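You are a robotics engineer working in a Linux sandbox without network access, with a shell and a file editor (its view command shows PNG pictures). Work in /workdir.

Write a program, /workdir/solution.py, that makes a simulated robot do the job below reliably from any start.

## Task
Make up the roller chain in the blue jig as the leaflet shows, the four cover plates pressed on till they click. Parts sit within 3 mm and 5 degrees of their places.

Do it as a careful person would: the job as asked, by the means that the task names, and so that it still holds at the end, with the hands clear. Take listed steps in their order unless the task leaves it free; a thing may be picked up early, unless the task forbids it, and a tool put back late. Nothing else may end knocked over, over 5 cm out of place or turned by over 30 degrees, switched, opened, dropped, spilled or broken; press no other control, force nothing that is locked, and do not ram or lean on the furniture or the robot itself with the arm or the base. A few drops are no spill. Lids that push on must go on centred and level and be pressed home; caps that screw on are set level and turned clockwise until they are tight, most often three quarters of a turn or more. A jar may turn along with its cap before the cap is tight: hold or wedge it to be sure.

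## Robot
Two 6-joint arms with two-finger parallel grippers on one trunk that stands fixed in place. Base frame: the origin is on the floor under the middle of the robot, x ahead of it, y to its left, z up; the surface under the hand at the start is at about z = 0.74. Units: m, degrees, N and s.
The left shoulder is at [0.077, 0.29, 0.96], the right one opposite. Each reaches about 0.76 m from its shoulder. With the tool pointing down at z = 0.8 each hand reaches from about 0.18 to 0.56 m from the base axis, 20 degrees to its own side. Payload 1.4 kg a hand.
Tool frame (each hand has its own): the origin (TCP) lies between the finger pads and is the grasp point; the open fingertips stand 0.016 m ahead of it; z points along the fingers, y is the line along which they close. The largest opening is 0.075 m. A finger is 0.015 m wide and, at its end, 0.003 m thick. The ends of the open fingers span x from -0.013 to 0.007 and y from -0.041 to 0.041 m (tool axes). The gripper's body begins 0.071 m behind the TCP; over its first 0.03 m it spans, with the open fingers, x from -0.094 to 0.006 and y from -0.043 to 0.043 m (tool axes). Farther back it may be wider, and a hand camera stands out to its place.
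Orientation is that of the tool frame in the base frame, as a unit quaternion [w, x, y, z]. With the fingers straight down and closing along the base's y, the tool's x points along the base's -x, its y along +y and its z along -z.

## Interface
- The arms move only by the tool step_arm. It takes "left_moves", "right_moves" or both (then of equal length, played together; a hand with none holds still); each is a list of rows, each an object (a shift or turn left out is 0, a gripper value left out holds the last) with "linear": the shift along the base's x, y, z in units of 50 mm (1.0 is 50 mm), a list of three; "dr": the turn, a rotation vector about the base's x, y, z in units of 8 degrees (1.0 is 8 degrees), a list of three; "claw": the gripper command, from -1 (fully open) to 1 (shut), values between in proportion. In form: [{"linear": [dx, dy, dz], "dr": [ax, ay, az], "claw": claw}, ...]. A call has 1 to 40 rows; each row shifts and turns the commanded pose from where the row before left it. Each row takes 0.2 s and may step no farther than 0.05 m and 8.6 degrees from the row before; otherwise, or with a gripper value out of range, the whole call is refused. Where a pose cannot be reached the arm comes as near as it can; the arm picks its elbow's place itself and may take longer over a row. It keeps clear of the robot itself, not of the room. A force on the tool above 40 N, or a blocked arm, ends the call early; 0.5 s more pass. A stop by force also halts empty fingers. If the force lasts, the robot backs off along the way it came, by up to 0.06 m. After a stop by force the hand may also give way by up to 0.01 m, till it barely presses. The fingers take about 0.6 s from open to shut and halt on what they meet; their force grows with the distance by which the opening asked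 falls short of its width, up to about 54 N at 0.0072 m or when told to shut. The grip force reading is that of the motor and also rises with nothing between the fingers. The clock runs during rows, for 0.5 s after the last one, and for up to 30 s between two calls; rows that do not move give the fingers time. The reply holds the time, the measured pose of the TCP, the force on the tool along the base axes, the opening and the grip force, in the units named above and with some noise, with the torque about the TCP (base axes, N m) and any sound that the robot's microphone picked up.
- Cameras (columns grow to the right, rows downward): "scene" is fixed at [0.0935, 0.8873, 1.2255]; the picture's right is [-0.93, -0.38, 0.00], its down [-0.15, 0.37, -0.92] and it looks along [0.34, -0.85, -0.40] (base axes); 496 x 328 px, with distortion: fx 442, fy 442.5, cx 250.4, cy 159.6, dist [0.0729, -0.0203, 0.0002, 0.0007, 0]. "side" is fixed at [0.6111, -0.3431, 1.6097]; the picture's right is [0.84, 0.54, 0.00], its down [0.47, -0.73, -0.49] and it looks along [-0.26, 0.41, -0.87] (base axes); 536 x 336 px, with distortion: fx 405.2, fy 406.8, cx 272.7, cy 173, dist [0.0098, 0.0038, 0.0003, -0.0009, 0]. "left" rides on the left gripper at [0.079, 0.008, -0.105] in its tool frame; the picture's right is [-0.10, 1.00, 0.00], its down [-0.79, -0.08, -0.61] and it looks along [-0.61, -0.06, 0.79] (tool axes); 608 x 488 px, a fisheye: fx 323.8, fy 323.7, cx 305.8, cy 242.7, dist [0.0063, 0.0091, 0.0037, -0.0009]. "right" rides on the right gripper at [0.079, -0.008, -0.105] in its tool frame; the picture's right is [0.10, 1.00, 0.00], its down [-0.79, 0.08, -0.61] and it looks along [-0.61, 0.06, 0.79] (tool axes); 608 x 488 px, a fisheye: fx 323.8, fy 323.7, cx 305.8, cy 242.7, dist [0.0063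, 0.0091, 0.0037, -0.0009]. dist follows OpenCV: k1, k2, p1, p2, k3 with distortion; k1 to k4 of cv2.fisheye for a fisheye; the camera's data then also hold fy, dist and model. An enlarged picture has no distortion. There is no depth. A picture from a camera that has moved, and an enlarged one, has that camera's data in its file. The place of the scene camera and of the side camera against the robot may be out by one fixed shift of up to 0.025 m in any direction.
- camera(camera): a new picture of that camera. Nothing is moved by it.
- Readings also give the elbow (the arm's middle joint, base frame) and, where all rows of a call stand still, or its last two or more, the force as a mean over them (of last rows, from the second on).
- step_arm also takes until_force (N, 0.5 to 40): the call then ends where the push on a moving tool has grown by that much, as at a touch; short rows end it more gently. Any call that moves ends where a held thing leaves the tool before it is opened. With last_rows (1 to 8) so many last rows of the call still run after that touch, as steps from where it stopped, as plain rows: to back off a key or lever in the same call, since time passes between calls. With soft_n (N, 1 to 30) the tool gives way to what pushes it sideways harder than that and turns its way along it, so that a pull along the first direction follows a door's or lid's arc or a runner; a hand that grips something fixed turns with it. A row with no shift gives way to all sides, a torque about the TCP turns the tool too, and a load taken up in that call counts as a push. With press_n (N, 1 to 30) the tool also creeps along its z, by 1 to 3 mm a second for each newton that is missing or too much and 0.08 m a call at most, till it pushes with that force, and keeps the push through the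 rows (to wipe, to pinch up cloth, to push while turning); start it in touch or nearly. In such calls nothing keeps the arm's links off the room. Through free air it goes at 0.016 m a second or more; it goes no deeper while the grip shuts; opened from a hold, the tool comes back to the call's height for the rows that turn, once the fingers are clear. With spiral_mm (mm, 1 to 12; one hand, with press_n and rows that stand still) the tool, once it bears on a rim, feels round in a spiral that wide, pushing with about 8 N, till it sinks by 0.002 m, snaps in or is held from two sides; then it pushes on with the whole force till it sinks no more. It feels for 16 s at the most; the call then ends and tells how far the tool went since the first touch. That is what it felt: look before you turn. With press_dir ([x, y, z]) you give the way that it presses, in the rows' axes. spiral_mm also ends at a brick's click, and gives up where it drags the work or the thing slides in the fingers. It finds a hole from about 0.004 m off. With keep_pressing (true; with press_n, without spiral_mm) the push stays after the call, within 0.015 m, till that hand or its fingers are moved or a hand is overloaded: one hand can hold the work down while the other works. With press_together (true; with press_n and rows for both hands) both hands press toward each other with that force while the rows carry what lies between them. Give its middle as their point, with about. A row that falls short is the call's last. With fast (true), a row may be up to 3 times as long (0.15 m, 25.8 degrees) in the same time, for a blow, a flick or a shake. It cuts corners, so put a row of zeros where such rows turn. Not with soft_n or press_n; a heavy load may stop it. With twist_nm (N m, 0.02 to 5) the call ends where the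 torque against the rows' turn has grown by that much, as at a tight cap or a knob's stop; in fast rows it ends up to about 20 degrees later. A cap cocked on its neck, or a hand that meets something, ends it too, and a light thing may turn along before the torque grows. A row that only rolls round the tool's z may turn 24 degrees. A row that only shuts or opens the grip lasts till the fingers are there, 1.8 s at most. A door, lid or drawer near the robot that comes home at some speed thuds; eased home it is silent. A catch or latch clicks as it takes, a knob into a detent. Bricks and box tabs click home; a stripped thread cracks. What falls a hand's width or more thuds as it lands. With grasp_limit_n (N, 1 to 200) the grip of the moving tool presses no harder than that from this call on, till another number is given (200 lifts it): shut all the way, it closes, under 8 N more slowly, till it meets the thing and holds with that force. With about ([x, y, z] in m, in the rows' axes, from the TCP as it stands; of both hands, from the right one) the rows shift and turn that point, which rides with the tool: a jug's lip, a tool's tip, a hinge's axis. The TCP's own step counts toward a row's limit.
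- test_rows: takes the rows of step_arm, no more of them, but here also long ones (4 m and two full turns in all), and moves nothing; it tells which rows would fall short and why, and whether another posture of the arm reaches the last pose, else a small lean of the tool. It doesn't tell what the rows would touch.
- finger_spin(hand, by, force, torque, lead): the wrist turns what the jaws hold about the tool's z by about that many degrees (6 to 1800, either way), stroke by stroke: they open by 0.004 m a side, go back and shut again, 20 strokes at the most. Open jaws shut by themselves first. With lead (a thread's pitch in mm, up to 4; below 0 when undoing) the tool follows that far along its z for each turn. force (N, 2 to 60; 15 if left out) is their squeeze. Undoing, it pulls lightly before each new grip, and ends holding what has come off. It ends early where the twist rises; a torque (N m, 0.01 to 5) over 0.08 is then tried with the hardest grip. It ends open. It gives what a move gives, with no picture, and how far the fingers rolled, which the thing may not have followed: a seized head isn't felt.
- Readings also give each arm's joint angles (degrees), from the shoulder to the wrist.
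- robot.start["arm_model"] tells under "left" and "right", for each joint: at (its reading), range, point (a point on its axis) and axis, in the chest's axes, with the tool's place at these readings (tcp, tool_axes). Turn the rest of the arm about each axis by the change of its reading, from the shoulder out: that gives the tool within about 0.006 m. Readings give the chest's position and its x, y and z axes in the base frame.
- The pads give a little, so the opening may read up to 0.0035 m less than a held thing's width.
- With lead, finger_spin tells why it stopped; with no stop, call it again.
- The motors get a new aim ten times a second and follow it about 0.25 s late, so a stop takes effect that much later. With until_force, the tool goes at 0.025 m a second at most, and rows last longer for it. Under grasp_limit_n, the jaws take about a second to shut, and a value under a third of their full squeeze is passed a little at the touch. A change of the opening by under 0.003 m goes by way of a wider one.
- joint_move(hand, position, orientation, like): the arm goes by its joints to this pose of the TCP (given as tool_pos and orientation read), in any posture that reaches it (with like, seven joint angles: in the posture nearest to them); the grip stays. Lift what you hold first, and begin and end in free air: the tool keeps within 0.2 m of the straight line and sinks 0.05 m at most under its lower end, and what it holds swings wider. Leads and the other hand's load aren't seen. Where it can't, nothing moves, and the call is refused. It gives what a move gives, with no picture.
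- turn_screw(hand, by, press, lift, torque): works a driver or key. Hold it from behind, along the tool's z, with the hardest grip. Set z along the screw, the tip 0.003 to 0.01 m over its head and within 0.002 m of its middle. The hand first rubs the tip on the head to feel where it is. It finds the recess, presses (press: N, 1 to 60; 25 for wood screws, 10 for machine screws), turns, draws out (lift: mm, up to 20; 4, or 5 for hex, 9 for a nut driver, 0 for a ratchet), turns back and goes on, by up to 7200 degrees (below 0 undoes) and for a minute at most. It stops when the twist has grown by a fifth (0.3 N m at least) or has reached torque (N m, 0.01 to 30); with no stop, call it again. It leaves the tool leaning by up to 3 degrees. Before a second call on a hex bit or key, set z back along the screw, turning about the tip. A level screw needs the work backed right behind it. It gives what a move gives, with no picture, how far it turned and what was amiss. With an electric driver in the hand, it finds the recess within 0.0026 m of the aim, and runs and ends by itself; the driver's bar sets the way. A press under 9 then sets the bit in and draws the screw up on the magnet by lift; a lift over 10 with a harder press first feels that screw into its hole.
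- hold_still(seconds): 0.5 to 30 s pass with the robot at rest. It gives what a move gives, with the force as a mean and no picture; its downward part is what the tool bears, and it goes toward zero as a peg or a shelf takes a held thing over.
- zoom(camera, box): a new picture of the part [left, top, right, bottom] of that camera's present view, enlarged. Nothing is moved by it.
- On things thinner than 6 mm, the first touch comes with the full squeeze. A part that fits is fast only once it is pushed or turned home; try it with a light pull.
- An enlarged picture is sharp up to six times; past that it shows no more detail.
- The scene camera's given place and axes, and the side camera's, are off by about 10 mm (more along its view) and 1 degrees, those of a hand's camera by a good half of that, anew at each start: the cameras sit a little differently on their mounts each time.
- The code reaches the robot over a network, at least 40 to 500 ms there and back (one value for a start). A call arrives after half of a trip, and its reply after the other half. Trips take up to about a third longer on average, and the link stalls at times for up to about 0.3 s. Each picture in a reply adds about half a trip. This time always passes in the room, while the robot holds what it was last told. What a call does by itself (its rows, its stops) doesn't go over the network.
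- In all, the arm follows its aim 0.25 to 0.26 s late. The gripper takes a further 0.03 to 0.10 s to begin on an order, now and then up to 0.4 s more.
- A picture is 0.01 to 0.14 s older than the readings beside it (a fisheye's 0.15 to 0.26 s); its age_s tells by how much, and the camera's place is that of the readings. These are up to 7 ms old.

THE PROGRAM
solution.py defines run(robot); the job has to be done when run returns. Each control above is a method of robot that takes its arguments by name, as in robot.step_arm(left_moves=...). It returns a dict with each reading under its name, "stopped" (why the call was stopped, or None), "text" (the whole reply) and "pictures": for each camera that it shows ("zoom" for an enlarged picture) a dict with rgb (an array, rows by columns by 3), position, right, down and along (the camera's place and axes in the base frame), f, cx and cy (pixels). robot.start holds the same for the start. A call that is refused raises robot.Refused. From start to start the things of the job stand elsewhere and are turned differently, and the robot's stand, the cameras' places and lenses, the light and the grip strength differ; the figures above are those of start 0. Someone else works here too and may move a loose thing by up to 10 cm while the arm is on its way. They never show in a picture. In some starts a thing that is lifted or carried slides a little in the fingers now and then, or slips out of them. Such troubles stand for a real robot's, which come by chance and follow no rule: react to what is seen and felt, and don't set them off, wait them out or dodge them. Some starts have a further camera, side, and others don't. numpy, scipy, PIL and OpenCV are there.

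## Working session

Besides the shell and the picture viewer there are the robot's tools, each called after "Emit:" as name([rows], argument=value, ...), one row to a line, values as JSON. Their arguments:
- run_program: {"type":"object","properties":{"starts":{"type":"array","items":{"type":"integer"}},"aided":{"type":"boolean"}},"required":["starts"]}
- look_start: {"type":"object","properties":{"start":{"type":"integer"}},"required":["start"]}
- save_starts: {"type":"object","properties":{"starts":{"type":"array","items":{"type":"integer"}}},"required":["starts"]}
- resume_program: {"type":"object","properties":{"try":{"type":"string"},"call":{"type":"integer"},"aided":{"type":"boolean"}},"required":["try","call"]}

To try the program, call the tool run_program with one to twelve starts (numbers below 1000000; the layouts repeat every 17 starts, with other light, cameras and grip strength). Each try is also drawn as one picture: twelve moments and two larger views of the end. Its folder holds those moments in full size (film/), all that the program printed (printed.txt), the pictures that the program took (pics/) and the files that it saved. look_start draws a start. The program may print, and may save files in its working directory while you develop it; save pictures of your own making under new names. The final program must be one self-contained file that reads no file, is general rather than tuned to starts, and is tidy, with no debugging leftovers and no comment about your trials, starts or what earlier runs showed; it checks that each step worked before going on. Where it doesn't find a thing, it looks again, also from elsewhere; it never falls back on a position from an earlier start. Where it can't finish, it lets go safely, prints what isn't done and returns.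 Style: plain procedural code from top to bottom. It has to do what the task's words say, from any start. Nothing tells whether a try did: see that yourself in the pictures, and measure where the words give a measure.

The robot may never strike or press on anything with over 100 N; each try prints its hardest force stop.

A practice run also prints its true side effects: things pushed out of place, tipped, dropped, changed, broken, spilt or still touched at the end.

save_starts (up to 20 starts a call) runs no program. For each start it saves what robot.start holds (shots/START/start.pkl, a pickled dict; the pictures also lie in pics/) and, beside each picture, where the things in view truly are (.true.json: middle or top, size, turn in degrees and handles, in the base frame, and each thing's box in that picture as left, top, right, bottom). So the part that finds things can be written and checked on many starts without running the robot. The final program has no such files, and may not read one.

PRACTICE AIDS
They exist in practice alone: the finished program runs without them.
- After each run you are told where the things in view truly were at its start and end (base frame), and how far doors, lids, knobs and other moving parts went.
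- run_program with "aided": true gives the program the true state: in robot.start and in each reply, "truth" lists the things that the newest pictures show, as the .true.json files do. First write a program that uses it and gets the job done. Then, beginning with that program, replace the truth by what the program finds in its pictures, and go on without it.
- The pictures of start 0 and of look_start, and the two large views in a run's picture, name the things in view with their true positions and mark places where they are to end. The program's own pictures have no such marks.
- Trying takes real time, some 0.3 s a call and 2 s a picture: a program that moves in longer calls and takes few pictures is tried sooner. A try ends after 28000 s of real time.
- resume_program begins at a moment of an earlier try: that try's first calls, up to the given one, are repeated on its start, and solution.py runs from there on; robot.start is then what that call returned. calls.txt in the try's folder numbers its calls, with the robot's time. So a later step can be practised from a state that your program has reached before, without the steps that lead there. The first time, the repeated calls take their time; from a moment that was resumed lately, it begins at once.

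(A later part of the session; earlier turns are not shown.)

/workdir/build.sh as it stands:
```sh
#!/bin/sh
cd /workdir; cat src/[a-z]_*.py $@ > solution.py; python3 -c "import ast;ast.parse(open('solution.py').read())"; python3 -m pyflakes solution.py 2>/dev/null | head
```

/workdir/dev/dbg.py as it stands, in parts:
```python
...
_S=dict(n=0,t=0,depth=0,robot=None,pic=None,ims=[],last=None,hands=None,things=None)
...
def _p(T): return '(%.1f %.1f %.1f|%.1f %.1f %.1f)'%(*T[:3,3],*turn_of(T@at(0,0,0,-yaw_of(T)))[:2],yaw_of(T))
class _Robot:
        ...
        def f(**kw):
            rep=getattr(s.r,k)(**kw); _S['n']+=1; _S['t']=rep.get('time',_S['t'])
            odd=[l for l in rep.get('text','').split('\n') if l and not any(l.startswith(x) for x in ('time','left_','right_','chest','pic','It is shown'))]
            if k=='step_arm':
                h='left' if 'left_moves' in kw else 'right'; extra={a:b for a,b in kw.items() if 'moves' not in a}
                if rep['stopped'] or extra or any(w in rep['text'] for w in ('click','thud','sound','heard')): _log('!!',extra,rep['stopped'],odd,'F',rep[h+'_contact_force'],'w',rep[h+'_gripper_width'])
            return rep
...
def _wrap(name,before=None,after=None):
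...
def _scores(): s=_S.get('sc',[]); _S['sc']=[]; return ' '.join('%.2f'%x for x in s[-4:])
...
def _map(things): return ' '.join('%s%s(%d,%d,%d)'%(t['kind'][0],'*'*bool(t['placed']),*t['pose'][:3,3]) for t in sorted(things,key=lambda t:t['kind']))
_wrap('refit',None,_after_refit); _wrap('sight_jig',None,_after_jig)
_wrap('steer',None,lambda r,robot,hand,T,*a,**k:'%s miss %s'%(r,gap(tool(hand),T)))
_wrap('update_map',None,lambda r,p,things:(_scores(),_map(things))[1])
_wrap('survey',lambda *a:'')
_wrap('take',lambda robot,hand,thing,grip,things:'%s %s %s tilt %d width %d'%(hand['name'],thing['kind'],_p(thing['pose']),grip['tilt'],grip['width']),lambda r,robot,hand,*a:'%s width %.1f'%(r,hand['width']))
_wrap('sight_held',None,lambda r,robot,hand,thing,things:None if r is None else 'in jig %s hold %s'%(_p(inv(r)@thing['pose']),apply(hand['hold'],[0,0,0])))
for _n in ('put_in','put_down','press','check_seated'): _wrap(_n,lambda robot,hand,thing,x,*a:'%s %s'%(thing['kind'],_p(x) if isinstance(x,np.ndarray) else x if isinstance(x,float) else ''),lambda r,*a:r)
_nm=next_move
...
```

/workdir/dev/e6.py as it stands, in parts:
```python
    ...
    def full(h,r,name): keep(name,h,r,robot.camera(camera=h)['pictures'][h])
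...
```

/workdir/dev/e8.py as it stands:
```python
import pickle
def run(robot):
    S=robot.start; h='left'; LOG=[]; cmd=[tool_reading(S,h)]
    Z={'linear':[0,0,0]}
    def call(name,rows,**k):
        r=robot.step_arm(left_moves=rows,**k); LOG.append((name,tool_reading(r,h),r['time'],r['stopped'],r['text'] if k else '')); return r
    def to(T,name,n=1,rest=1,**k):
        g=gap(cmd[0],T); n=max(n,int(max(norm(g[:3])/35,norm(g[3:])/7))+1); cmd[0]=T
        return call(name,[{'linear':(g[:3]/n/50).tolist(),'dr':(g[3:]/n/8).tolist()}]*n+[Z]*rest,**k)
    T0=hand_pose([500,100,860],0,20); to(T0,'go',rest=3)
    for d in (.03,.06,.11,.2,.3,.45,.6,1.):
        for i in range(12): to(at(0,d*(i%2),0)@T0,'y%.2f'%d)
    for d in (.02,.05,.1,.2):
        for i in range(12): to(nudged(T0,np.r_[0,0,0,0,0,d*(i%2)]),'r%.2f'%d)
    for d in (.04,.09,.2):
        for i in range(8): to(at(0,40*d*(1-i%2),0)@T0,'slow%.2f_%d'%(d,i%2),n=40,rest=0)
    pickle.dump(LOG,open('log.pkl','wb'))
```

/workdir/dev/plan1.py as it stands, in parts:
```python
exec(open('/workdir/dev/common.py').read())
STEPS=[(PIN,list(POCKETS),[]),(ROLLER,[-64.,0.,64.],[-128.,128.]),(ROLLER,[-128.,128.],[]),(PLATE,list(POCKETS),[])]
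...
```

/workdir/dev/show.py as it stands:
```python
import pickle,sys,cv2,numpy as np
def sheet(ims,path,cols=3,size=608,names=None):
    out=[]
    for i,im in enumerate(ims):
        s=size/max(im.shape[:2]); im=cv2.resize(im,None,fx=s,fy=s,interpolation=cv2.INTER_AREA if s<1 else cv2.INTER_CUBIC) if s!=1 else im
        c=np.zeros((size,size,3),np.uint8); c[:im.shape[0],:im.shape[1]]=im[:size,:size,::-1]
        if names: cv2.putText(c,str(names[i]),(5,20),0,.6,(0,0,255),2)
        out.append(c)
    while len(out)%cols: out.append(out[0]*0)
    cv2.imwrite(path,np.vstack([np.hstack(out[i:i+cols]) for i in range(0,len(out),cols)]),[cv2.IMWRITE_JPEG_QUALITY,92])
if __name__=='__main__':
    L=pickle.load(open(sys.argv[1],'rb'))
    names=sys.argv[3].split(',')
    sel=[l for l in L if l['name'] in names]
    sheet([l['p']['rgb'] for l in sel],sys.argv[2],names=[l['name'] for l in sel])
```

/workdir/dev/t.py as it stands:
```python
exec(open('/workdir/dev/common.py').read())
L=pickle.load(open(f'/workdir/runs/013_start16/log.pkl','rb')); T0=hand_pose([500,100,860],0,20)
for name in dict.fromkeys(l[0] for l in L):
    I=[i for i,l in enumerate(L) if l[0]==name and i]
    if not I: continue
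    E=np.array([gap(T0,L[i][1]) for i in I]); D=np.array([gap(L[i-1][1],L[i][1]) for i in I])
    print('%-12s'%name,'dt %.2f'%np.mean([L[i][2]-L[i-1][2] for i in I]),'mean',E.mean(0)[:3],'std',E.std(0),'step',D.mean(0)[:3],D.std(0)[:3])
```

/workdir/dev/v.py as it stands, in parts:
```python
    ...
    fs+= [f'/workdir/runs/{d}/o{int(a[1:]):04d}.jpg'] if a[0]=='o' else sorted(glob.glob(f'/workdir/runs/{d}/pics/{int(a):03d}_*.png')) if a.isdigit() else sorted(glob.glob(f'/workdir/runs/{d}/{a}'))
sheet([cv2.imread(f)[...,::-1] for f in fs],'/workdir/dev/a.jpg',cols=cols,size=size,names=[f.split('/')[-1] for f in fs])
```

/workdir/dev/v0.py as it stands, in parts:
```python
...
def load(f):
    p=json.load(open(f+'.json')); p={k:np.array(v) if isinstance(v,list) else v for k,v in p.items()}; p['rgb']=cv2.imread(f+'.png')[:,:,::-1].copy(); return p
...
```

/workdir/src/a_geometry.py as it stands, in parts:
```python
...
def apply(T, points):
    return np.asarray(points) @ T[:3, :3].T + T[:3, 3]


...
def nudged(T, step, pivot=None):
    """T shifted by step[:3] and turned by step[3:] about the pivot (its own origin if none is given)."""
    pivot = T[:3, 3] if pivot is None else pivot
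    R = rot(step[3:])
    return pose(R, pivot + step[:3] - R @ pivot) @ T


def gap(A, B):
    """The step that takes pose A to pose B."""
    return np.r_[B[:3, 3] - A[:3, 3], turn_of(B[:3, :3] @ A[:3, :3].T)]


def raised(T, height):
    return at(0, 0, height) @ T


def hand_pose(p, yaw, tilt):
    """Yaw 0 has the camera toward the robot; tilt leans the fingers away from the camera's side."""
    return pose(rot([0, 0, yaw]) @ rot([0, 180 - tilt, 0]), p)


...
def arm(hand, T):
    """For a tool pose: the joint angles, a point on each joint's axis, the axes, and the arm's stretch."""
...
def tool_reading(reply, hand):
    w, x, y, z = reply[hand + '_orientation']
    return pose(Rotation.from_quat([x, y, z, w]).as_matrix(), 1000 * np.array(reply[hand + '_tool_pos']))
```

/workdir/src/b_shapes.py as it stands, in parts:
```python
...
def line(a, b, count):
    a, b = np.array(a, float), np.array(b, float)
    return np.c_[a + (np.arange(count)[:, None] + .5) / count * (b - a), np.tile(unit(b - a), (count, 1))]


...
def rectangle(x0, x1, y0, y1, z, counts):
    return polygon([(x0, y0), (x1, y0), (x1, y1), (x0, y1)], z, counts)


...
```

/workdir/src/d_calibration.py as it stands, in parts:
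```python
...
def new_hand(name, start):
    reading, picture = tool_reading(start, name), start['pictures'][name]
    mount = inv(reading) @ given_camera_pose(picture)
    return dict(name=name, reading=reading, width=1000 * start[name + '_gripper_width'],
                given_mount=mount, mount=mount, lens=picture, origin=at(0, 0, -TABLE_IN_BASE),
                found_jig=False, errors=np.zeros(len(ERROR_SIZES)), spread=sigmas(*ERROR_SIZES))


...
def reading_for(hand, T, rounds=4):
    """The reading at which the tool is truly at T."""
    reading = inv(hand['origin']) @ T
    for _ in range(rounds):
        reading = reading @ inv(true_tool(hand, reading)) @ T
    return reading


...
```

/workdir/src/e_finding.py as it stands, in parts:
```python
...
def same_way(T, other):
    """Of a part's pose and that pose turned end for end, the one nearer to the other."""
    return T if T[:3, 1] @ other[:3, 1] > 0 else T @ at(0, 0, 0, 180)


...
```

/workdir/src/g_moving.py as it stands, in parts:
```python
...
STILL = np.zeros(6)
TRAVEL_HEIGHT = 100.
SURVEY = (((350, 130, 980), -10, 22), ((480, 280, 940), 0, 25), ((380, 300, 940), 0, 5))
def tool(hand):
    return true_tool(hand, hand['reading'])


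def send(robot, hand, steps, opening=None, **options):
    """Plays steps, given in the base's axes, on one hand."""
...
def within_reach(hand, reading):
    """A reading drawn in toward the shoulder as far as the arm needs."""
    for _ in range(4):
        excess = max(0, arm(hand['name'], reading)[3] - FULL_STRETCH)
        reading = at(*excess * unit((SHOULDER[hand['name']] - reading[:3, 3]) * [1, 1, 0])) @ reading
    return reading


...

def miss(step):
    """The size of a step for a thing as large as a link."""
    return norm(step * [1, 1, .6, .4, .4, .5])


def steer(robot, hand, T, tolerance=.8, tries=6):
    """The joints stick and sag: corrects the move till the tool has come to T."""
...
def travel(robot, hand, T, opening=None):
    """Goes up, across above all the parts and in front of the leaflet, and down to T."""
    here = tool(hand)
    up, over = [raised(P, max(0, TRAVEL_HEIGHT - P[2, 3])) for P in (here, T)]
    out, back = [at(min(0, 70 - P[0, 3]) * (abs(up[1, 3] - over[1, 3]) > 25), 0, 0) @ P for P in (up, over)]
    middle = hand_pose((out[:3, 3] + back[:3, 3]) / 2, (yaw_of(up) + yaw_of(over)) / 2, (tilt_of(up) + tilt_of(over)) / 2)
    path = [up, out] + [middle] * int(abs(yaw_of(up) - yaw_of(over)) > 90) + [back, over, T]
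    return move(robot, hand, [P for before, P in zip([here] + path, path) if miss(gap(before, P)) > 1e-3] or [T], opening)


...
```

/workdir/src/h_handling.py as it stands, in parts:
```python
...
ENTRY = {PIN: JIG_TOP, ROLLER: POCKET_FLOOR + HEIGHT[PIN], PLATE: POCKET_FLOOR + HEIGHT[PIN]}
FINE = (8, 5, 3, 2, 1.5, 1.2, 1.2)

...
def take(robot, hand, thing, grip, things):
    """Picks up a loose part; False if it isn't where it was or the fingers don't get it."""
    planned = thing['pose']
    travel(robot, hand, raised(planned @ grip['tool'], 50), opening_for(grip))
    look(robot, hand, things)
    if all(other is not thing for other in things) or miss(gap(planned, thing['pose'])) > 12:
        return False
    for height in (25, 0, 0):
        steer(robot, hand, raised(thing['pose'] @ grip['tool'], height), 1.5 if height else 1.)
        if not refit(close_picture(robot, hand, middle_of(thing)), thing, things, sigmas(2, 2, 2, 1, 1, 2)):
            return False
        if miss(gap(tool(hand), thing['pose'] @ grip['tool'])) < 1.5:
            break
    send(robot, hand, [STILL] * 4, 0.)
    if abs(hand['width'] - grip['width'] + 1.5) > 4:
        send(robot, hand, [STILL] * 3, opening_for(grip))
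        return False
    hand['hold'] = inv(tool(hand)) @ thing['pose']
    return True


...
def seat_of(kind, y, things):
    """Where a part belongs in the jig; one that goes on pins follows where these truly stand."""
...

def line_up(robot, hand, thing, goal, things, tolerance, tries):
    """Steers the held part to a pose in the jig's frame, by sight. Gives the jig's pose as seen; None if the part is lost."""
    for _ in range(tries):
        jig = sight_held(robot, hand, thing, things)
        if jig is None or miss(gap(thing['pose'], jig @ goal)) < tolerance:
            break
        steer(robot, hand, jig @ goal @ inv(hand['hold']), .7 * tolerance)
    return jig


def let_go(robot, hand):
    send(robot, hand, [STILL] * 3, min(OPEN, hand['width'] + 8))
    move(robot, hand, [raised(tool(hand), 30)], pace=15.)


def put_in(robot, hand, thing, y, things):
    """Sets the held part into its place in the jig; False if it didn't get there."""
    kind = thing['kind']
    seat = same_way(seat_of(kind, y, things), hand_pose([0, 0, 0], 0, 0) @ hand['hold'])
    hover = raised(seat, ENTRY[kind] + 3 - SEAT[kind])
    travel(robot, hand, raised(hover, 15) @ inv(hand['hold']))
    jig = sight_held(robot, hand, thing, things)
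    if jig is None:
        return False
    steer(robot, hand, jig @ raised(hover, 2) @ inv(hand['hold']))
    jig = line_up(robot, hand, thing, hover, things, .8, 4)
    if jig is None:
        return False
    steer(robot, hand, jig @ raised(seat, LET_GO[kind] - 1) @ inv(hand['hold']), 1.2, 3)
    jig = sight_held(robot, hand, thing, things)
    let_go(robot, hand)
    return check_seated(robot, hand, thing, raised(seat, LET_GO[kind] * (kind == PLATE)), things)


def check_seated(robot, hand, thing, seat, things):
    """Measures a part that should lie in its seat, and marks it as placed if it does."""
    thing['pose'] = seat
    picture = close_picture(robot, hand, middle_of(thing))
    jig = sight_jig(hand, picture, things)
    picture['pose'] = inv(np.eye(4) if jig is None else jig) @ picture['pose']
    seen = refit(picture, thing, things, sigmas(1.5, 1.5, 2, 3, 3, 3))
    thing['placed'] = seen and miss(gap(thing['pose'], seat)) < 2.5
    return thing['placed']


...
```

Emit:
run_program(starts=[16])

```text
start 16: the program ran to its end; ended at 375 s after 169 calls; force stops 0; side effects: none; picture: runs/013_start16/film.png
truly, at the start (base frame, m): pin link middle [0.334, 0.211, 0.76], turned 110.0 degrees; pin link middle [0.55, 0.072, 0.76], turned -132.0 degrees; pin link middle [0.571, 0.355, 0.76], turned -131.0 degrees; pin link middle [0.56, -0.084, 0.76], turned -43.0 degrees; roller link middle [0.44, 0.091, 0.754], turned -94.0 degrees; roller link middle [0.548, 0.158, 0.754], turned 99.0 degrees; roller link middle [0.423, 0.198, 0.754], turned -52.0 degrees; roller link middle [0.384, 0.003, 0.754], turned 136.0 degrees; roller link middle [0.362, -0.146, 0.754], turned -81.0 degrees; cover plate middle [0.433, -0.234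, 0.757], turned -78.0 degrees; cover plate middle [0.49, -0.224, 0.757], turned -83.0 degrees; cover plate middle [0.548, -0.214, 0.757], turned -79.0 degrees; cover plate middle [0.605, -0.204, 0.757], turned -77.0 degrees; cover plate rest middle [0.519, -0.219, 0.747], turned 10.0 degrees; small thread die middle [0.39, 0.41, 0.745], turned -102.0 degrees; leaflet middle [0.677, 0.055, 0.887], turned -89.0 degrees
truly, at the end (base frame, m): pin link middle [0.334, 0.211, 0.76], turned 110.0 degrees; pin link middle [0.55, 0.072, 0.76], turned -132.0 degrees; pin link middle [0.571, 0.355, 0.76], turned -131.0 degrees; pin link middle [0.56, -0.084, 0.76], turned -43.0 degrees; roller link middle [0.44, 0.091, 0.754], turned -94.0 degrees; roller link middle [0.548, 0.158, 0.754], turned 99.0 degrees; roller link middle [0.423, 0.198, 0.754], turned -52.0 degrees; roller link middle [0.384, 0.003, 0.754], turned 136.0 degrees; roller link middle [0.362, -0.146, 0.754], turned -81.0 degrees; cover plate middle [0.433, -0.234, 0.757], turned -78.0 degrees; cover plate middle [0.49, -0.224, 0.757], turned -83.0 degrees; cover plate middle [0.548, -0.214, 0.757], turned -79.0 degrees; cover plate middle [0.605, -0.204, 0.757], turned -77.0 degrees; leaflet middle [0.677, 0.055, 0.887], turned -89.0 degrees; largest thread die middle [0.485, 0.405, 0.749], turned -80.0 degrees; cover plate rest middle [0.519, -0.219, 0.747], turned 10.0 degrees
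```

```bash
cd /workdir; sed -i 's/012_start16/013_start16/; /^for l in L\[-16/d; /^print(L\[-2/d' dev/t.py; python3 dev/t.py
```

```text
y0.03        dt 1.13 mean [-0.98 -2.27  2.07] std [ 0.14  0.05  0.05  0.00  0.04  0.00] step [ 0.04  0.02  0.01] [ 0.05  0.04  0.03]
y0.06        dt 1.13 mean [-0.35 -1.41  0.71] std [ 0.25  0.34  1.03  0.06  0.04  0.05] step [ 0.02  0.06 -0.22] [ 0.27  0.43  0.43]
y0.11        dt 1.12 mean [-0.51 -0.95 -0.44] std [ 0.05  0.28  0.09  0.00  0.00  0.00] step [ 0.00  0.09  0.02] [ 0.06  0.30  0.11]
y0.20        dt 1.12 mean [-0.63 -0.40 -0.23] std [ 0.07  0.15  0.05  0.00  0.00  0.00] step [ 0.00  0.01  0.01] [ 0.09  0.16  0.03]
y0.30        dt 1.13 mean [-1.09  0.40 -0.87] std [ 0.16  0.25  0.21  0.03  0.03  0.01] step [-0.05  0.05 -0.06] [ 0.12  0.30  0.26]
y0.45        dt 1.12 mean [-0.91  0.12 -0.87] std [ 0.19  0.41  0.14  0.06  0.00  0.04] step [ 0.02 -0.07  0.02] [ 0.15  0.44  0.19]
y0.60        dt 1.12 mean [-1.35  0.06 -1.18] std [ 0.28  0.47  0.32  0.05  0.05  0.03] step [-0.04  0.07 -0.03] [ 0.19  0.51  0.21]
y1.00        dt 1.12 mean [-1.43  0.69 -1.41] std [ 0.20  0.34  0.20  0.01  0.05  0.06] step [ 0.03  0.06 -0.01] [ 0.28  0.54  0.16]
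r0.02        dt 1.13 mean [-0.22 -0.13 -0.12] std [ 0.14  0.26  0.16  0.03  0.00  0.01] step [ 0.06 -0.08  0.08] [ 0.30  0.43  0.37]
r0.05        dt 1.12 mean [-0.65 -0.04 -0.08] std [ 0.18  0.27  0.06  0.01  0.00  0.03] step [ 0.01  0.04  0.01] [ 0.18  0.18  0.08]
r0.10        dt 1.12 mean [-0.40  0.00  0.07] std [ 0.09  0.26  0.13  0.01  0.00  0.03] step [ 0.00 -0.06  0.02] [ 0.11  0.21  0.07]
r0.20        dt 1.13 mean [-0.40 -0.11 -0.02] std [ 0.15  0.27  0.08  0.00  0.00  0.00] step [-0.02 -0.03 -0.01] [ 0.14  0.26  0.09]
slow0.04_0   dt 8.70 mean [-0.67 -0.30 -0.13] std [ 0.04  0.00  0.08  0.05  0.00  0.01] step [ 0.00  0.03 -0.08] [ 0.00  0.04  0.04]
slow0.04_1   dt 8.75 mean [-0.70 -0.30 -0.13] std [ 0.00  0.00  0.08  0.00  0.00  0.00] step [-0.03  0.00  0.00] [ 0.04  0.00  0.00]
slow0.09_0   dt 8.73 mean [-1.12  3.53 -2.57] std [ 0.04  0.48  0.27  0.04  0.05  0.06] step [-1.00  3.03 -2.75] [ 0.35  0.13  0.71]
slow0.09_1   dt 8.70 mean [ 0.03  0.93  0.27] std [ 0.22  0.33  0.56  0.01  0.05  0.06] step [ 1.15 -2.60  2.85] [ 0.21  0.57  0.54]
slow0.20_0   dt 8.75 mean [-1.08  8.07 -2.85] std [ 0.13  0.24  0.38  0.00  0.00  0.00] step [-1.53  6.20 -3.92] [ 0.70  0.37  0.84]
slow0.20_1   dt 8.73 mean [ 0.58  1.88  1.32] std [ 0.73  0.40  0.30  0.04  0.07  0.06] step [ 1.65 -6.20  4.17] [ 0.82  0.47  0.08]
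```

```bash
cd /workdir; python3 - <<'E'
s=open('dev/e8.py').read()
i=s.index("    for d in (.03"); j=s.index("    pickle.dump")
s=s[:i]+'''    rng=np.random.default_rng(1); x=np.zeros(6)
    for i in range(330):
        x=.85*x+rng.normal(size=6)*[1,1,1.5,.15,.15,.15]*rng.choice([.4,1,2.5])
        to(nudged(T0,x),'n1' if i<220 else 'n4',n=1 if i<220 else 4); LOG[-1]+=(cmd[0],)
'''+s[j:]
open('dev/e8.py','w').write(s)
E
cat src/a_geometry.py dev/e8.py > solution.py
```

```text
(no output)
```

Emit:
run_program(starts=[16,3])

```text
start 16: the program ran to its end; ended at 441 s after 331 calls; force stops 0; side effects: none; picture: runs/014_start16/film.png
truly, at the start (base frame, m): pin link middle [0.334, 0.211, 0.76], turned 110.0 degrees; pin link middle [0.55, 0.072, 0.76], turned -132.0 degrees; pin link middle [0.571, 0.355, 0.76], turned -131.0 degrees; pin link middle [0.56, -0.084, 0.76], turned -43.0 degrees; roller link middle [0.44, 0.091, 0.754], turned -94.0 degrees; roller link middle [0.548, 0.158, 0.754], turned 99.0 degrees; roller link middle [0.423, 0.198, 0.754], turned -52.0 degrees; roller link middle [0.384, 0.003, 0.754], turned 136.0 degrees; roller link middle [0.362, -0.146, 0.754], turned -81.0 degrees; cover plate middle [0.433, -0.234, 0.757], turned -78.0 degrees; cover plate middle [0.49, -0.224, 0.757], turned -83.0 degrees; cover plate middle [0.548, -0.214, 0.757], turned -79.0 degrees; cover plate middle [0.605, -0.204, 0.757], turned -77.0 degrees; cover plate rest middle [0.519, -0.219, 0.747], turned 10.0 degrees; small thread die middle [0.39, 0.41, 0.745], turned -102.0 degrees; leaflet middle [0.677, 0.055, 0.887], turned -89.0 degrees
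truly, at the end (base frame, m): pin link middle [0.334, 0.211, 0.76], turned 110.0 degrees; pin link middle [0.55, 0.072, 0.76], turned -132.0 degrees; pin link middle [0.571, 0.355, 0.76], turned -131.0 degrees; pin link middle [0.56, -0.084, 0.76], turned -43.0 degrees; roller link middle [0.44, 0.091, 0.754], turned -94.0 degrees; roller link middle [0.548, 0.158, 0.754], turned 99.0 degrees; roller link middle [0.423, 0.198, 0.754], turned -52.0 degrees; roller link middle [0.384, 0.003, 0.754], turned 136.0 degrees; roller link middle [0.362, -0.146, 0.754], turned -81.0 degrees; cover plate middle [0.433, -0.234, 0.757], turned -78.0 degrees; cover plate middle [0.49, -0.224, 0.757], turned -83.0 degrees; cover plate middle [0.548, -0.214, 0.757], turned -79.0 degrees; cover plate middle [0.605, -0.204, 0.757], turned -77.0 degrees; leaflet middle [0.677, 0.055, 0.887], turned -89.0 degrees; cover plate rest middle [0.519, -0.219, 0.747], turned 10.0 degrees; largest thread die middle [0.485, 0.405, 0.749], turned -80.0 degrees

start 3: the program ran to its end; ended at 465 s after 331 calls; force stops 0; side effects: none; picture: runs/014_start3/film.png
truly, at the start (base frame, m): pin link middle [0.398, 0.246, 0.76], turned 26.0 degrees; pin link middle [0.621, 0.087, 0.76], turned 101.0 degrees; pin link middle [0.438, 0.362, 0.76], turned -95.0 degrees; pin link middle [0.579, 0.34, 0.76], turned 27.0 degrees; roller link middle [0.485, 0.113, 0.754], turned 80.0 degrees; roller link middle [0.463, 0.025, 0.754], turned 135.0 degrees; roller link middle [0.541, 0.262, 0.754], turned 163.0 degrees; roller link middle [0.388, -0.136, 0.754], turned 11.0 degrees; roller link middle [0.358, 0.011, 0.754], turned -146.0 degrees; cover plate middle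 [0.369, -0.222, 0.757], turned -91.0 degrees; cover plate middle [0.426, -0.225, 0.757], turned -96.0 degrees; cover plate middle [0.484, -0.229, 0.757], turned -92.0 degrees; cover plate middle [0.542, -0.232, 0.757], turned -90.0 degrees; cover plate rest middle [0.455, -0.227, 0.747], turned -3.0 degrees; small thread die middle [0.44, 0.46, 0.745], turned -102.0 degrees; largest thread die middle [0.535, 0.455, 0.749], turned -80.0 degrees
truly, at the end (base frame, m): pin link middle [0.398, 0.246, 0.76], turned 26.0 degrees; pin link middle [0.621, 0.087, 0.76], turned 101.0 degrees; pin link middle [0.438, 0.362, 0.76], turned -95.0 degrees; pin link middle [0.579, 0.34, 0.76], turned 27.0 degrees; roller link middle [0.485, 0.113, 0.754], turned 80.0 degrees; roller link middle [0.463, 0.025, 0.754], turned 135.0 degrees; roller link middle [0.541, 0.262, 0.754], turned 163.0 degrees; roller link middle [0.388, -0.136, 0.754], turned 11.0 degrees; roller link middle [0.358, 0.011, 0.754], turned -146.0 degrees; cover plate middle [0.369, -0.222, 0.757], turned -91.0 degrees; cover plate middle [0.426, -0.225, 0.757], turned -96.0 degrees; cover plate middle [0.484, -0.229, 0.757], turned -92.0 degrees; cover plate middle [0.542, -0.232, 0.757], turned -90.0 degrees; leaflet middle [0.724, 0.06, 0.887], turned -90.0 degrees; cover plate rest middle [0.455, -0.227, 0.747], turned -3.0 degrees; largest thread die middle [0.535, 0.455, 0.749], turned -80.0 degrees
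```

```bash
cd /workdir; cat > dev/t.py <<'E'
exec(open('/workdir/dev/common.py').read())
im=np.full((4*300,5*300,3),255,np.uint8)
def scat(r,c,x,y,col,lx,ly,title):
    cv2.rectangle(im,(c*300,r*300),(c*300+299,r*300+299),(150,150,150),1); cv2.line(im,(c*300,r*300+150),(c*300+300,r*300+150),(220,220,220)); cv2.line(im,(c*300+150,r*300),(c*300+150,r*300+300),(220,220,220))
    for a,b,k in zip(x,y,col):
        if abs(a)<lx and abs(b)<ly: cv2.circle(im,(int(c*300+150+a/lx*150),int(r*300+150-b/ly*150)),2,(0,0,255) if k else (255,0,0),-1)
    cv2.putText(im,title,(c*300+3,r*300+14),0,.45,(0,0,0),1)
for r,run in enumerate(('16','3')):
    L=pickle.load(open(f'/workdir/runs/014_start{run}/log.pkl','rb'))[1:]
    C=np.array([arm('left',l[5])[0] for l in L]); Q=np.array([arm('left',l[1])[0] for l in L]); dC=np.diff(C,axis=0)
    for j in range(5):
        lx=[1,1.5,2,2,1.5][j]
        scat(2*r,j,Q[:-1,j]-C[1:,j],Q[1:,j]-C[1:,j],dC[:,j]>0,lx,lx,'%s j%d e_after vs e_before +-%.1f'%(run,j,lx))
        scat(2*r+1,j,dC[:,j],Q[1:,j]-C[1:,j],np.arange(len(dC))>=220,lx,lx,'e_after vs dcmd')
cv2.imwrite('/workdir/dev/a.jpg',im)
E
python3 dev/t.py
```

```text
(no output)
```

View /workdir/dev/a.jpg

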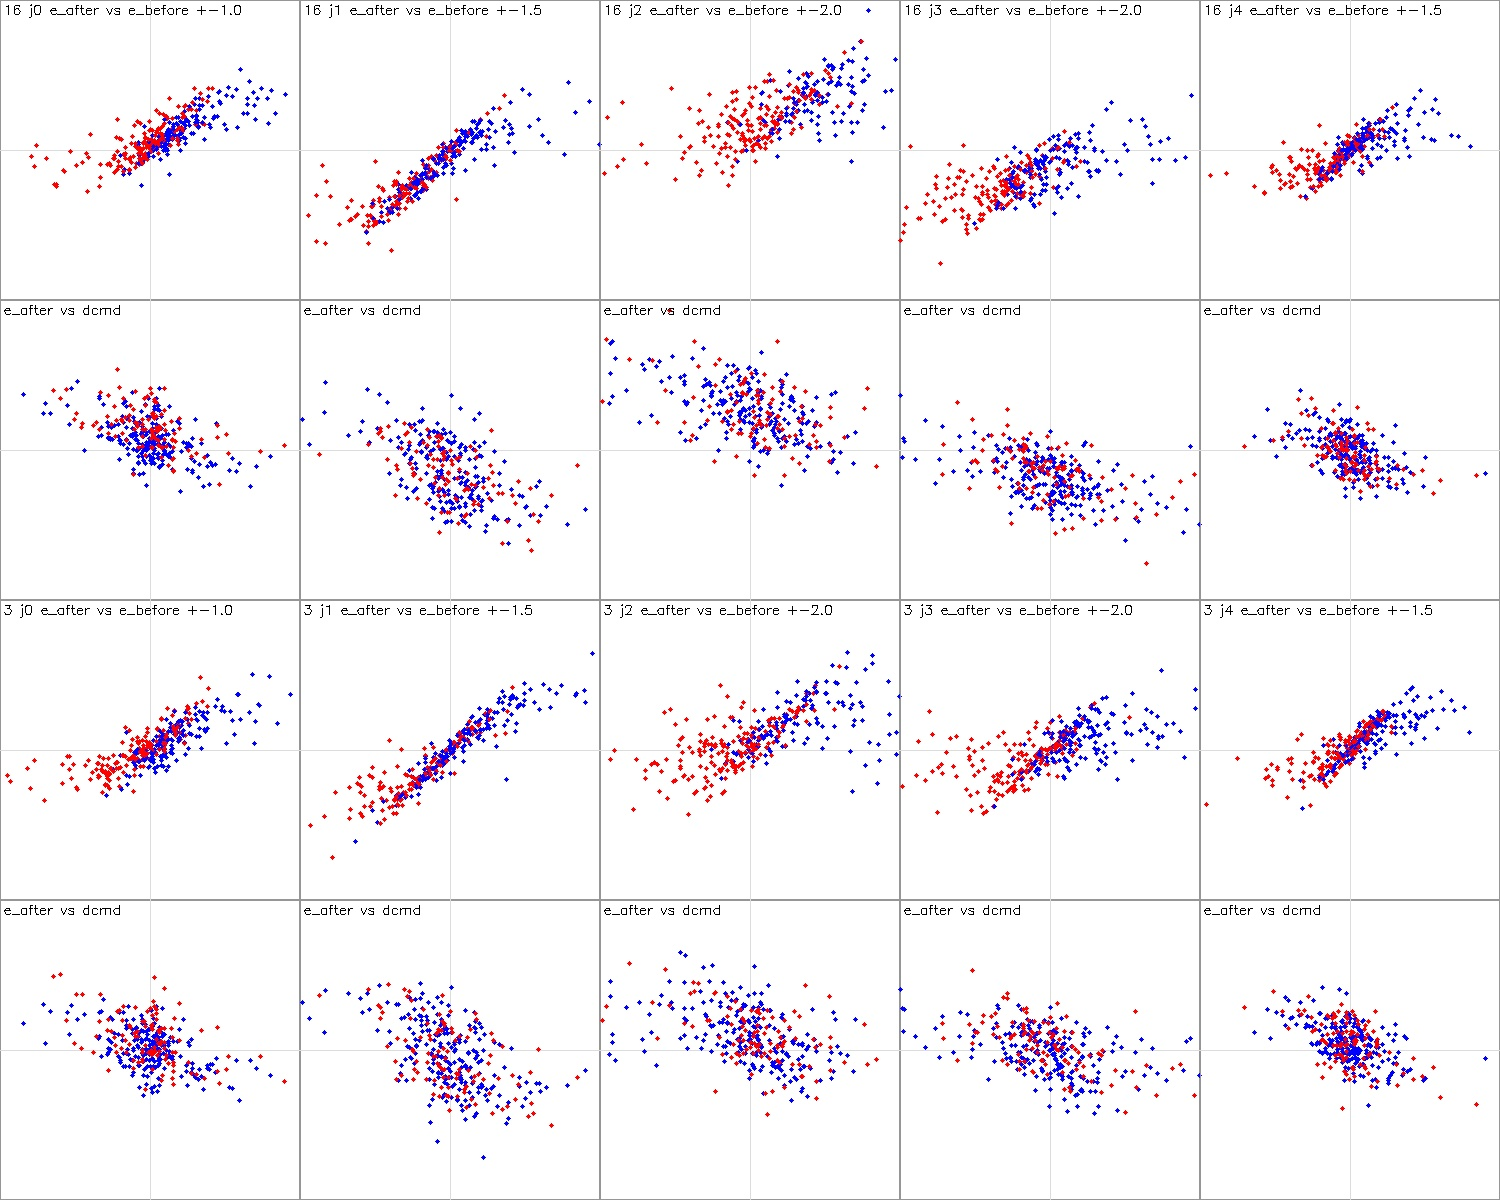

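```bash
cd /workdir; cat > dev/e9.py <<'E'
import pickle
SLACK=np.array([.18,.5,.35,.3,.25,.15])
def run(robot):
    S=robot.start; h='left'; LOG=[]; H=dict(reading=tool_reading(S,h),slack=np.zeros(6))
    def move(T,comp,keep=.5):
        here=H['reading']; q,P,A,_=arm(h,T); goal=T
        slack=comp*SLACK*np.clip((q-arm(h,here)[0])/.25,-1,1)
        for a,p,x in list(zip(slack-H['slack'],P,A))[::-1]: goal=nudged(goal,np.r_[0,0,0,a*x],p)
        g=gap(here,goal); n=int(max(norm(g[:3])/15,norm(g[3:])/7))+1
        r=robot.step_arm(left_moves=[{'linear':(g[:3]/n/50).tolist(),'dr':(g[3:]/n/8).tolist()}]*n+[{'linear':[0,0,0]}])
        H['reading']=tool_reading(r,h); H['slack']=np.clip(slack+keep*(q-arm(h,H['reading'])[0]),-1.5*SLACK,1.5*SLACK)
        return gap(T,H['reading'])
    T0=hand_pose([500,100,860],0,20); rng=np.random.default_rng(2)
    for i in range(14):
        T=nudged(T0,rng.normal(size=6)*[2,2,2,.5,.5,.5])
        for comp,keep in ((0,0),(1,0),(1,.5),(.7,.5)):
            move(raised(T0,20),comp,keep)
            E=[move(T,comp,keep) for _ in range(4)]+[move(raised(T,-6),comp,keep)]
            LOG.append((comp,keep,E))
    pickle.dump(LOG,open('log.pkl','wb'))
E
cat src/a_geometry.py dev/e9.py > solution.py
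```

```text
(no output)
```

Emit:
run_program(starts=[16,3])

```text
start 16: the program ran to its end; ended at 413 s after 336 calls; force stops 0; side effects: none; picture: runs/015_start16/film.png
truly, at the start (base frame, m): pin link middle [0.334, 0.211, 0.76], turned 110.0 degrees; pin link middle [0.55, 0.072, 0.76], turned -132.0 degrees; pin link middle [0.571, 0.355, 0.76], turned -131.0 degrees; pin link middle [0.56, -0.084, 0.76], turned -43.0 degrees; roller link middle [0.44, 0.091, 0.754], turned -94.0 degrees; roller link middle [0.548, 0.158, 0.754], turned 99.0 degrees; roller link middle [0.423, 0.198, 0.754], turned -52.0 degrees; roller link middle [0.384, 0.003, 0.754], turned 136.0 degrees; roller link middle [0.362, -0.146, 0.754], turned -81.0 degrees; cover plate middle [0.433, -0.234, 0.757], turned -78.0 degrees; cover plate middle [0.49, -0.224, 0.757], turned -83.0 degrees; cover plate middle [0.548, -0.214, 0.757], turned -79.0 degrees; cover plate middle [0.605, -0.204, 0.757], turned -77.0 degrees; cover plate rest middle [0.519, -0.219, 0.747], turned 10.0 degrees; small thread die middle [0.39, 0.41, 0.745], turned -102.0 degrees; leaflet middle [0.677, 0.055, 0.887], turned -89.0 degrees
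truly, at the end (base frame, m): pin link middle [0.334, 0.211, 0.76], turned 110.0 degrees; pin link middle [0.55, 0.072, 0.76], turned -132.0 degrees; pin link middle [0.571, 0.355, 0.76], turned -131.0 degrees; pin link middle [0.56, -0.084, 0.76], turned -43.0 degrees; roller link middle [0.44, 0.091, 0.754], turned -94.0 degrees; roller link middle [0.548, 0.158, 0.754], turned 99.0 degrees; roller link middle [0.423, 0.198, 0.754], turned -52.0 degrees; roller link middle [0.384, 0.003, 0.754], turned 136.0 degrees; roller link middle [0.362, -0.146, 0.754], turned -81.0 degrees; cover plate middle [0.433, -0.234, 0.757], turned -78.0 degrees; cover plate middle [0.49, -0.224, 0.757], turned -83.0 degrees; cover plate middle [0.548, -0.214, 0.757], turned -79.0 degrees; cover plate middle [0.605, -0.204, 0.757], turned -77.0 degrees; leaflet middle [0.677, 0.055, 0.887], turned -89.0 degrees; largest thread die middle [0.485, 0.405, 0.749], turned -80.0 degrees; cover plate rest middle [0.519, -0.219, 0.747], turned 10.0 degrees

start 3: the program ran to its end; ended at 437 s after 336 calls; force stops 0; side effects: none; picture: runs/015_start3/film.png
truly, at the start (base frame, m): pin link middle [0.398, 0.246, 0.76], turned 26.0 degrees; pin link middle [0.621, 0.087, 0.76], turned 101.0 degrees; pin link middle [0.438, 0.362, 0.76], turned -95.0 degrees; pin link middle [0.579, 0.34, 0.76], turned 27.0 degrees; roller link middle [0.485, 0.113, 0.754], turned 80.0 degrees; roller link middle [0.463, 0.025, 0.754], turned 135.0 degrees; roller link middle [0.541, 0.262, 0.754], turned 163.0 degrees; roller link middle [0.388, -0.136, 0.754], turned 11.0 degrees; roller link middle [0.358, 0.011, 0.754], turned -146.0 degrees; cover plate middle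 [0.369, -0.222, 0.757], turned -91.0 degrees; cover plate middle [0.426, -0.225, 0.757], turned -96.0 degrees; cover plate middle [0.484, -0.229, 0.757], turned -92.0 degrees; cover plate middle [0.542, -0.232, 0.757], turned -90.0 degrees; cover plate rest middle [0.455, -0.227, 0.747], turned -3.0 degrees; small thread die middle [0.44, 0.46, 0.745], turned -102.0 degrees; largest thread die middle [0.535, 0.455, 0.749], turned -80.0 degrees
truly, at the end (base frame, m): pin link middle [0.398, 0.246, 0.76], turned 26.0 degrees; pin link middle [0.621, 0.087, 0.76], turned 101.0 degrees; pin link middle [0.438, 0.362, 0.76], turned -95.0 degrees; pin link middle [0.579, 0.34, 0.76], turned 27.0 degrees; roller link middle [0.485, 0.113, 0.754], turned 80.0 degrees; roller link middle [0.463, 0.025, 0.754], turned 135.0 degrees; roller link middle [0.541, 0.262, 0.754], turned 163.0 degrees; roller link middle [0.388, -0.136, 0.754], turned 11.0 degrees; roller link middle [0.358, 0.011, 0.754], turned -146.0 degrees; cover plate middle [0.369, -0.222, 0.757], turned -91.0 degrees; cover plate middle [0.426, -0.225, 0.757], turned -96.0 degrees; cover plate middle [0.484, -0.229, 0.757], turned -92.0 degrees; cover plate middle [0.542, -0.232, 0.757], turned -90.0 degrees; leaflet middle [0.724, 0.06, 0.887], turned -90.0 degrees; cover plate rest middle [0.455, -0.227, 0.747], turned -3.0 degrees; largest thread die middle [0.535, 0.455, 0.749], turned -80.0 degrees
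```

```bash
cd /workdir; cat > dev/t.py <<'E'
exec(open('/workdir/dev/common.py').read())
L=sum([pickle.load(open(f,'rb')) for f in glob.glob('/workdir/runs/015_start*/log.pkl')],[])
for key in dict.fromkeys(l[:2] for l in L):
    E=np.array([l[2] for l in L if l[:2]==key]); print(key)
    for i in range(5): print('   rms',np.sqrt((E[:,i]**2).mean(0)),'mean',E[:,i,:3].mean(0))
E
python3 dev/t.py
```

```text
(0, 0)
   rms [ 1.83  1.09  6.64  0.25  0.63  0.25] mean [ 1.37 -0.62  5.73]
   rms [ 0.81  0.60  1.62  0.16  0.21  0.15] mean [-0.18  0.18 -0.40]
   rms [ 0.85  0.43  1.79  0.15  0.24  0.12] mean [-0.34 -0.02 -0.77]
   rms [ 0.80  0.55  1.71  0.12  0.21  0.12] mean [-0.10 -0.16 -0.78]
   rms [ 1.17  0.98  3.04  0.18  0.31  0.11] mean [ 0.63 -0.42  2.40]
(1, 0)
   rms [ 1.50  0.94  2.41  0.20  0.30  0.18] mean [-1.14  0.59 -1.81]
   rms [ 0.82  0.78  1.82  0.18  0.27  0.18] mean [-0.00 -0.27  0.68]
   rms [ 1.12  0.71  2.05  0.17  0.25  0.12] mean [ 0.08 -0.12 -0.11]
   rms [ 1.21  0.70  2.21  0.19  0.25  0.16] mean [ 0.26 -0.17  0.51]
   rms [ 1.16  0.71  1.98  0.19  0.26  0.14] mean [-0.60  0.31 -1.20]
(1, 0.5)
   rms [ 1.17  0.68  1.66  0.16  0.22  0.18] mean [-0.74  0.31 -0.68]
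   rms [ 0.66  0.59  1.23  0.10  0.17  0.13] mean [-0.25 -0.02  0.20]
   rms [ 0.73  0.52  1.08  0.11  0.17  0.12] mean [ 0.20 -0.03  0.02]
   rms [ 0.57  0.48  0.84  0.11  0.14  0.11] mean [-0.03 -0.00  0.21]
   rms [ 0.94  0.62  1.97  0.13  0.21  0.11] mean [-0.70  0.35 -1.42]
(0.7, 0.5)
   rms [ 0.80  0.66  2.11  0.19  0.28  0.19] mean [-0.03  0.15  1.17]
   rms [ 0.68  0.78  1.02  0.15  0.16  0.12] mean [-0.28 -0.09  0.35]
   rms [ 0.64  0.57  0.98  0.10  0.17  0.11] mean [ 0.34  0.13  0.13]
   rms [ 0.64  0.54  1.31  0.10  0.13  0.12] mean [-0.21  0.08 -0.58]
   rms [ 0.80  0.70  1.35  0.13  0.19  0.10] mean [-0.36  0.08  0.19]
```

```bash
cd /workdir; python3 - <<'E'
s=open('src/g_moving.py').read()
i=s.index("def move("); j=s.index("def miss(")
s=s[:i]+'''def move(robot, hand, poses, opening=None, pace=35., touch=False, **options):
    """Leads the tool through poses in the world, with a short rest at each.

    A joint starts to turn only once its command is ahead of it by its slack, so the last pose is overshot by that much.
    What a move that is to touch something falls short is remembered, and taken back by the next move."""
    name, here, steps = hand['name'], hand['reading'], []
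    goals = [here] + [within_reach(hand, reading_for(hand, T)) for T in poses]
    joints, points, axes, _ = arm(name, goals[-1])
    slack = SLACK * np.clip((joints - arm(name, goals[-2])[0]) / .25, -1, 1)
    for i in reversed(range(6)):
        goals[-1] = nudged(goals[-1], np.r_[0, 0, 0, (slack[i] - hand['slack'][i]) * axes[i]], points[i])
    for start, goal in zip(goals, goals[1:]):
        whole = gap(start, goal)
        count = int(max(norm(whole[:3]) / pace, norm(whole[3:]) / 7)) + 1
        path = [within_reach(hand, nudged(start, whole * k / count)) for k in range(1, count)] + [goal]
        steps += [gap(a, b) for a, b in zip([start] + path, path)] + [STILL]
    reply = send(robot, hand, steps, opening, **options)
    short = joints - arm(name, hand['reading'])[0]
    hand['slack'] = slack + short if touch else np.clip(slack + short / 2, -2 * SLACK, 2 * SLACK)
    if reply['stopped']:
        hand['slack'] = np.zeros(6)
    return reply


'''+s[j:]
s=s.replace("TRAVEL_HEIGHT = 100.","SLACK = np.array([.15, .4, .28, .24, .2, .12])\nTRAVEL_HEIGHT = 100.")
s=s.replace('''def miss(step):
    """The size of a step for a thing as large as a link."""
    return norm(step * [1, 1, .6, .4, .4, .5])''','''def miss(step):
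    """How much a step matters to a part: its height less than the rest."""
    return norm(step * [1, 1, .45, .4, .4, .5])''')
s=s.replace("(abs(up[1, 3] - over[1, 3]) > 25), 0, 0)","(hand['found_jig'] and abs(up[1, 3] - over[1, 3]) > 25), 0, 0)")
open('src/g_moving.py','w').write(s)
s=open('src/d_calibration.py').read()
s=s.replace("found_jig=False, errors","slack=np.zeros(6), found_jig=False, errors")
open('src/d_calibration.py','w').write(s)
s=open('src/h_handling.py').read()
i=s.index("def line_up("); j=s.index("def let_go(")
s=s[:i]+s[j:]
i=s.index("def put_in("); j=s.index("def check_seated(")
s=s[:i]+'''def engage(robot, hand, thing, seat, things):
    """Lines the held part up by sight and lowers it till it has entered its seat. Gives the jig's pose as seen, or None."""
    def tool_at(height):
        return jig @ raised(seat, height - seat[2, 3]) @ inv(hand['hold'])

    def offset():
        return gap(seat, inv(jig) @ tool(hand) @ hand['hold'])

    entry, jig = ENTRY[thing['kind']], np.eye(4)
    entered = entry - ENTERED[thing['kind']] - seat[2, 3]
    travel(robot, hand, tool_at(entry + 18))
    if (jig := sight_held(robot, hand, thing, things)) is None:
        return None
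    for _ in range(8):
        steer(robot, hand, tool_at(entry + 3), 1.2, 3)
        if (jig := sight_held(robot, hand, thing, things)) is None:
            return None
        for _ in range(2):
            steer(robot, hand, tool_at(entry + 2.5), .75, 6)
            move(robot, hand, [tool_at(entry - 6)], pace=2.5, touch=True)
            if offset()[2] < entered + .7:
                if (jig := sight_held(robot, hand, thing, things)) is None:
                    return None
                if offset()[2] < entered and norm(offset()[:2]) < 2:
                    return jig
    return None


def put_in(robot, hand, thing, y, things):
    """Sets the held part into its place in the jig; False if it didn't get there."""
    kind = thing['kind']
    seat = same_way(seat_of(kind, y, things), hand_pose([0, 0, 0], 0, 0) @ hand['hold'])
    jig = engage(robot, hand, thing, seat, things)
    if jig is None:
        return False
    if kind == ROLLER:
        steer(robot, hand, jig @ raised(seat, LET_GO[kind]) @ inv(hand['hold']), 1.3, 3)
        sight_held(robot, hand, thing, things)
    let_go(robot, hand)
    return check_seated(robot, hand, thing, raised(seat, LET_GO[kind] * (kind == PLATE)), things)


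'''+s[j:]
s=s.replace("FINE = (","ENTERED = {PIN: 1.8, ROLLER: 3., PLATE: .5}\nFINE = (")
s=s.replace("1.5 if height else 1.)","1.8 if height else 1.)")
open('src/h_handling.py','w').write(s)
s=open('dev/dbg.py').read()
s=s.replace("_wrap('update_map'","_wrap('move',None,lambda r,robot,hand,poses,*a,**k:('touch miss %s F %s'%(gap(tool(hand),poses[-1]),r[hand['name']+'_contact_force'])) if k.get('touch') else None)\n_wrap('update_map'")
s=s.replace("_wrap('refit',None,_after_refit); _wrap('sight_jig',None,_after_jig)","""def _quiet(f):
    def g(r,*a,**k):
        m=f(r,*a,**k); return m if (r is None or r is False or _S['depth']<=1 and not _S.get('held')) else (_S.__setitem__('note',_S.get('note','')+' '+m[-4:]),None)[1]
    return g
_wrap('refit',None,_quiet(_after_refit)); _wrap('sight_jig',None,_quiet(_after_jig))
_sh=sight_held
def sight_held(*a):
    _S['held']=True; _S['note']=''; r=_sh(*a); _S['held']=False; return r""")
s=s.replace("'in jig %s hold %s'%(_p(inv(r)@thing['pose']),apply(hand['hold'],[0,0,0]))","'in jig %s hold %s%s'%(_p(inv(r)@thing['pose']),apply(hand['hold'],[0,0,0]),_S['note'])")
s=s.replace("isinstance(x,float) else ''),lambda r,*a:r)","isinstance(x,float) else ''),lambda r,robot,hand,thing,*a:'%s %s %s'%(r,_p(thing['pose']),_S.pop('note','')[-10:]))")
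s=s.replace("lambda r,p,things:(_scores(),_map(things))[1])","lambda r,p,things:(_scores(),_map([t for t in things if not t['placed']]))[1])")
open('dev/dbg.py','w').write(s)
E
./build.sh dev/dbg.py
```

```text
(no output)
```

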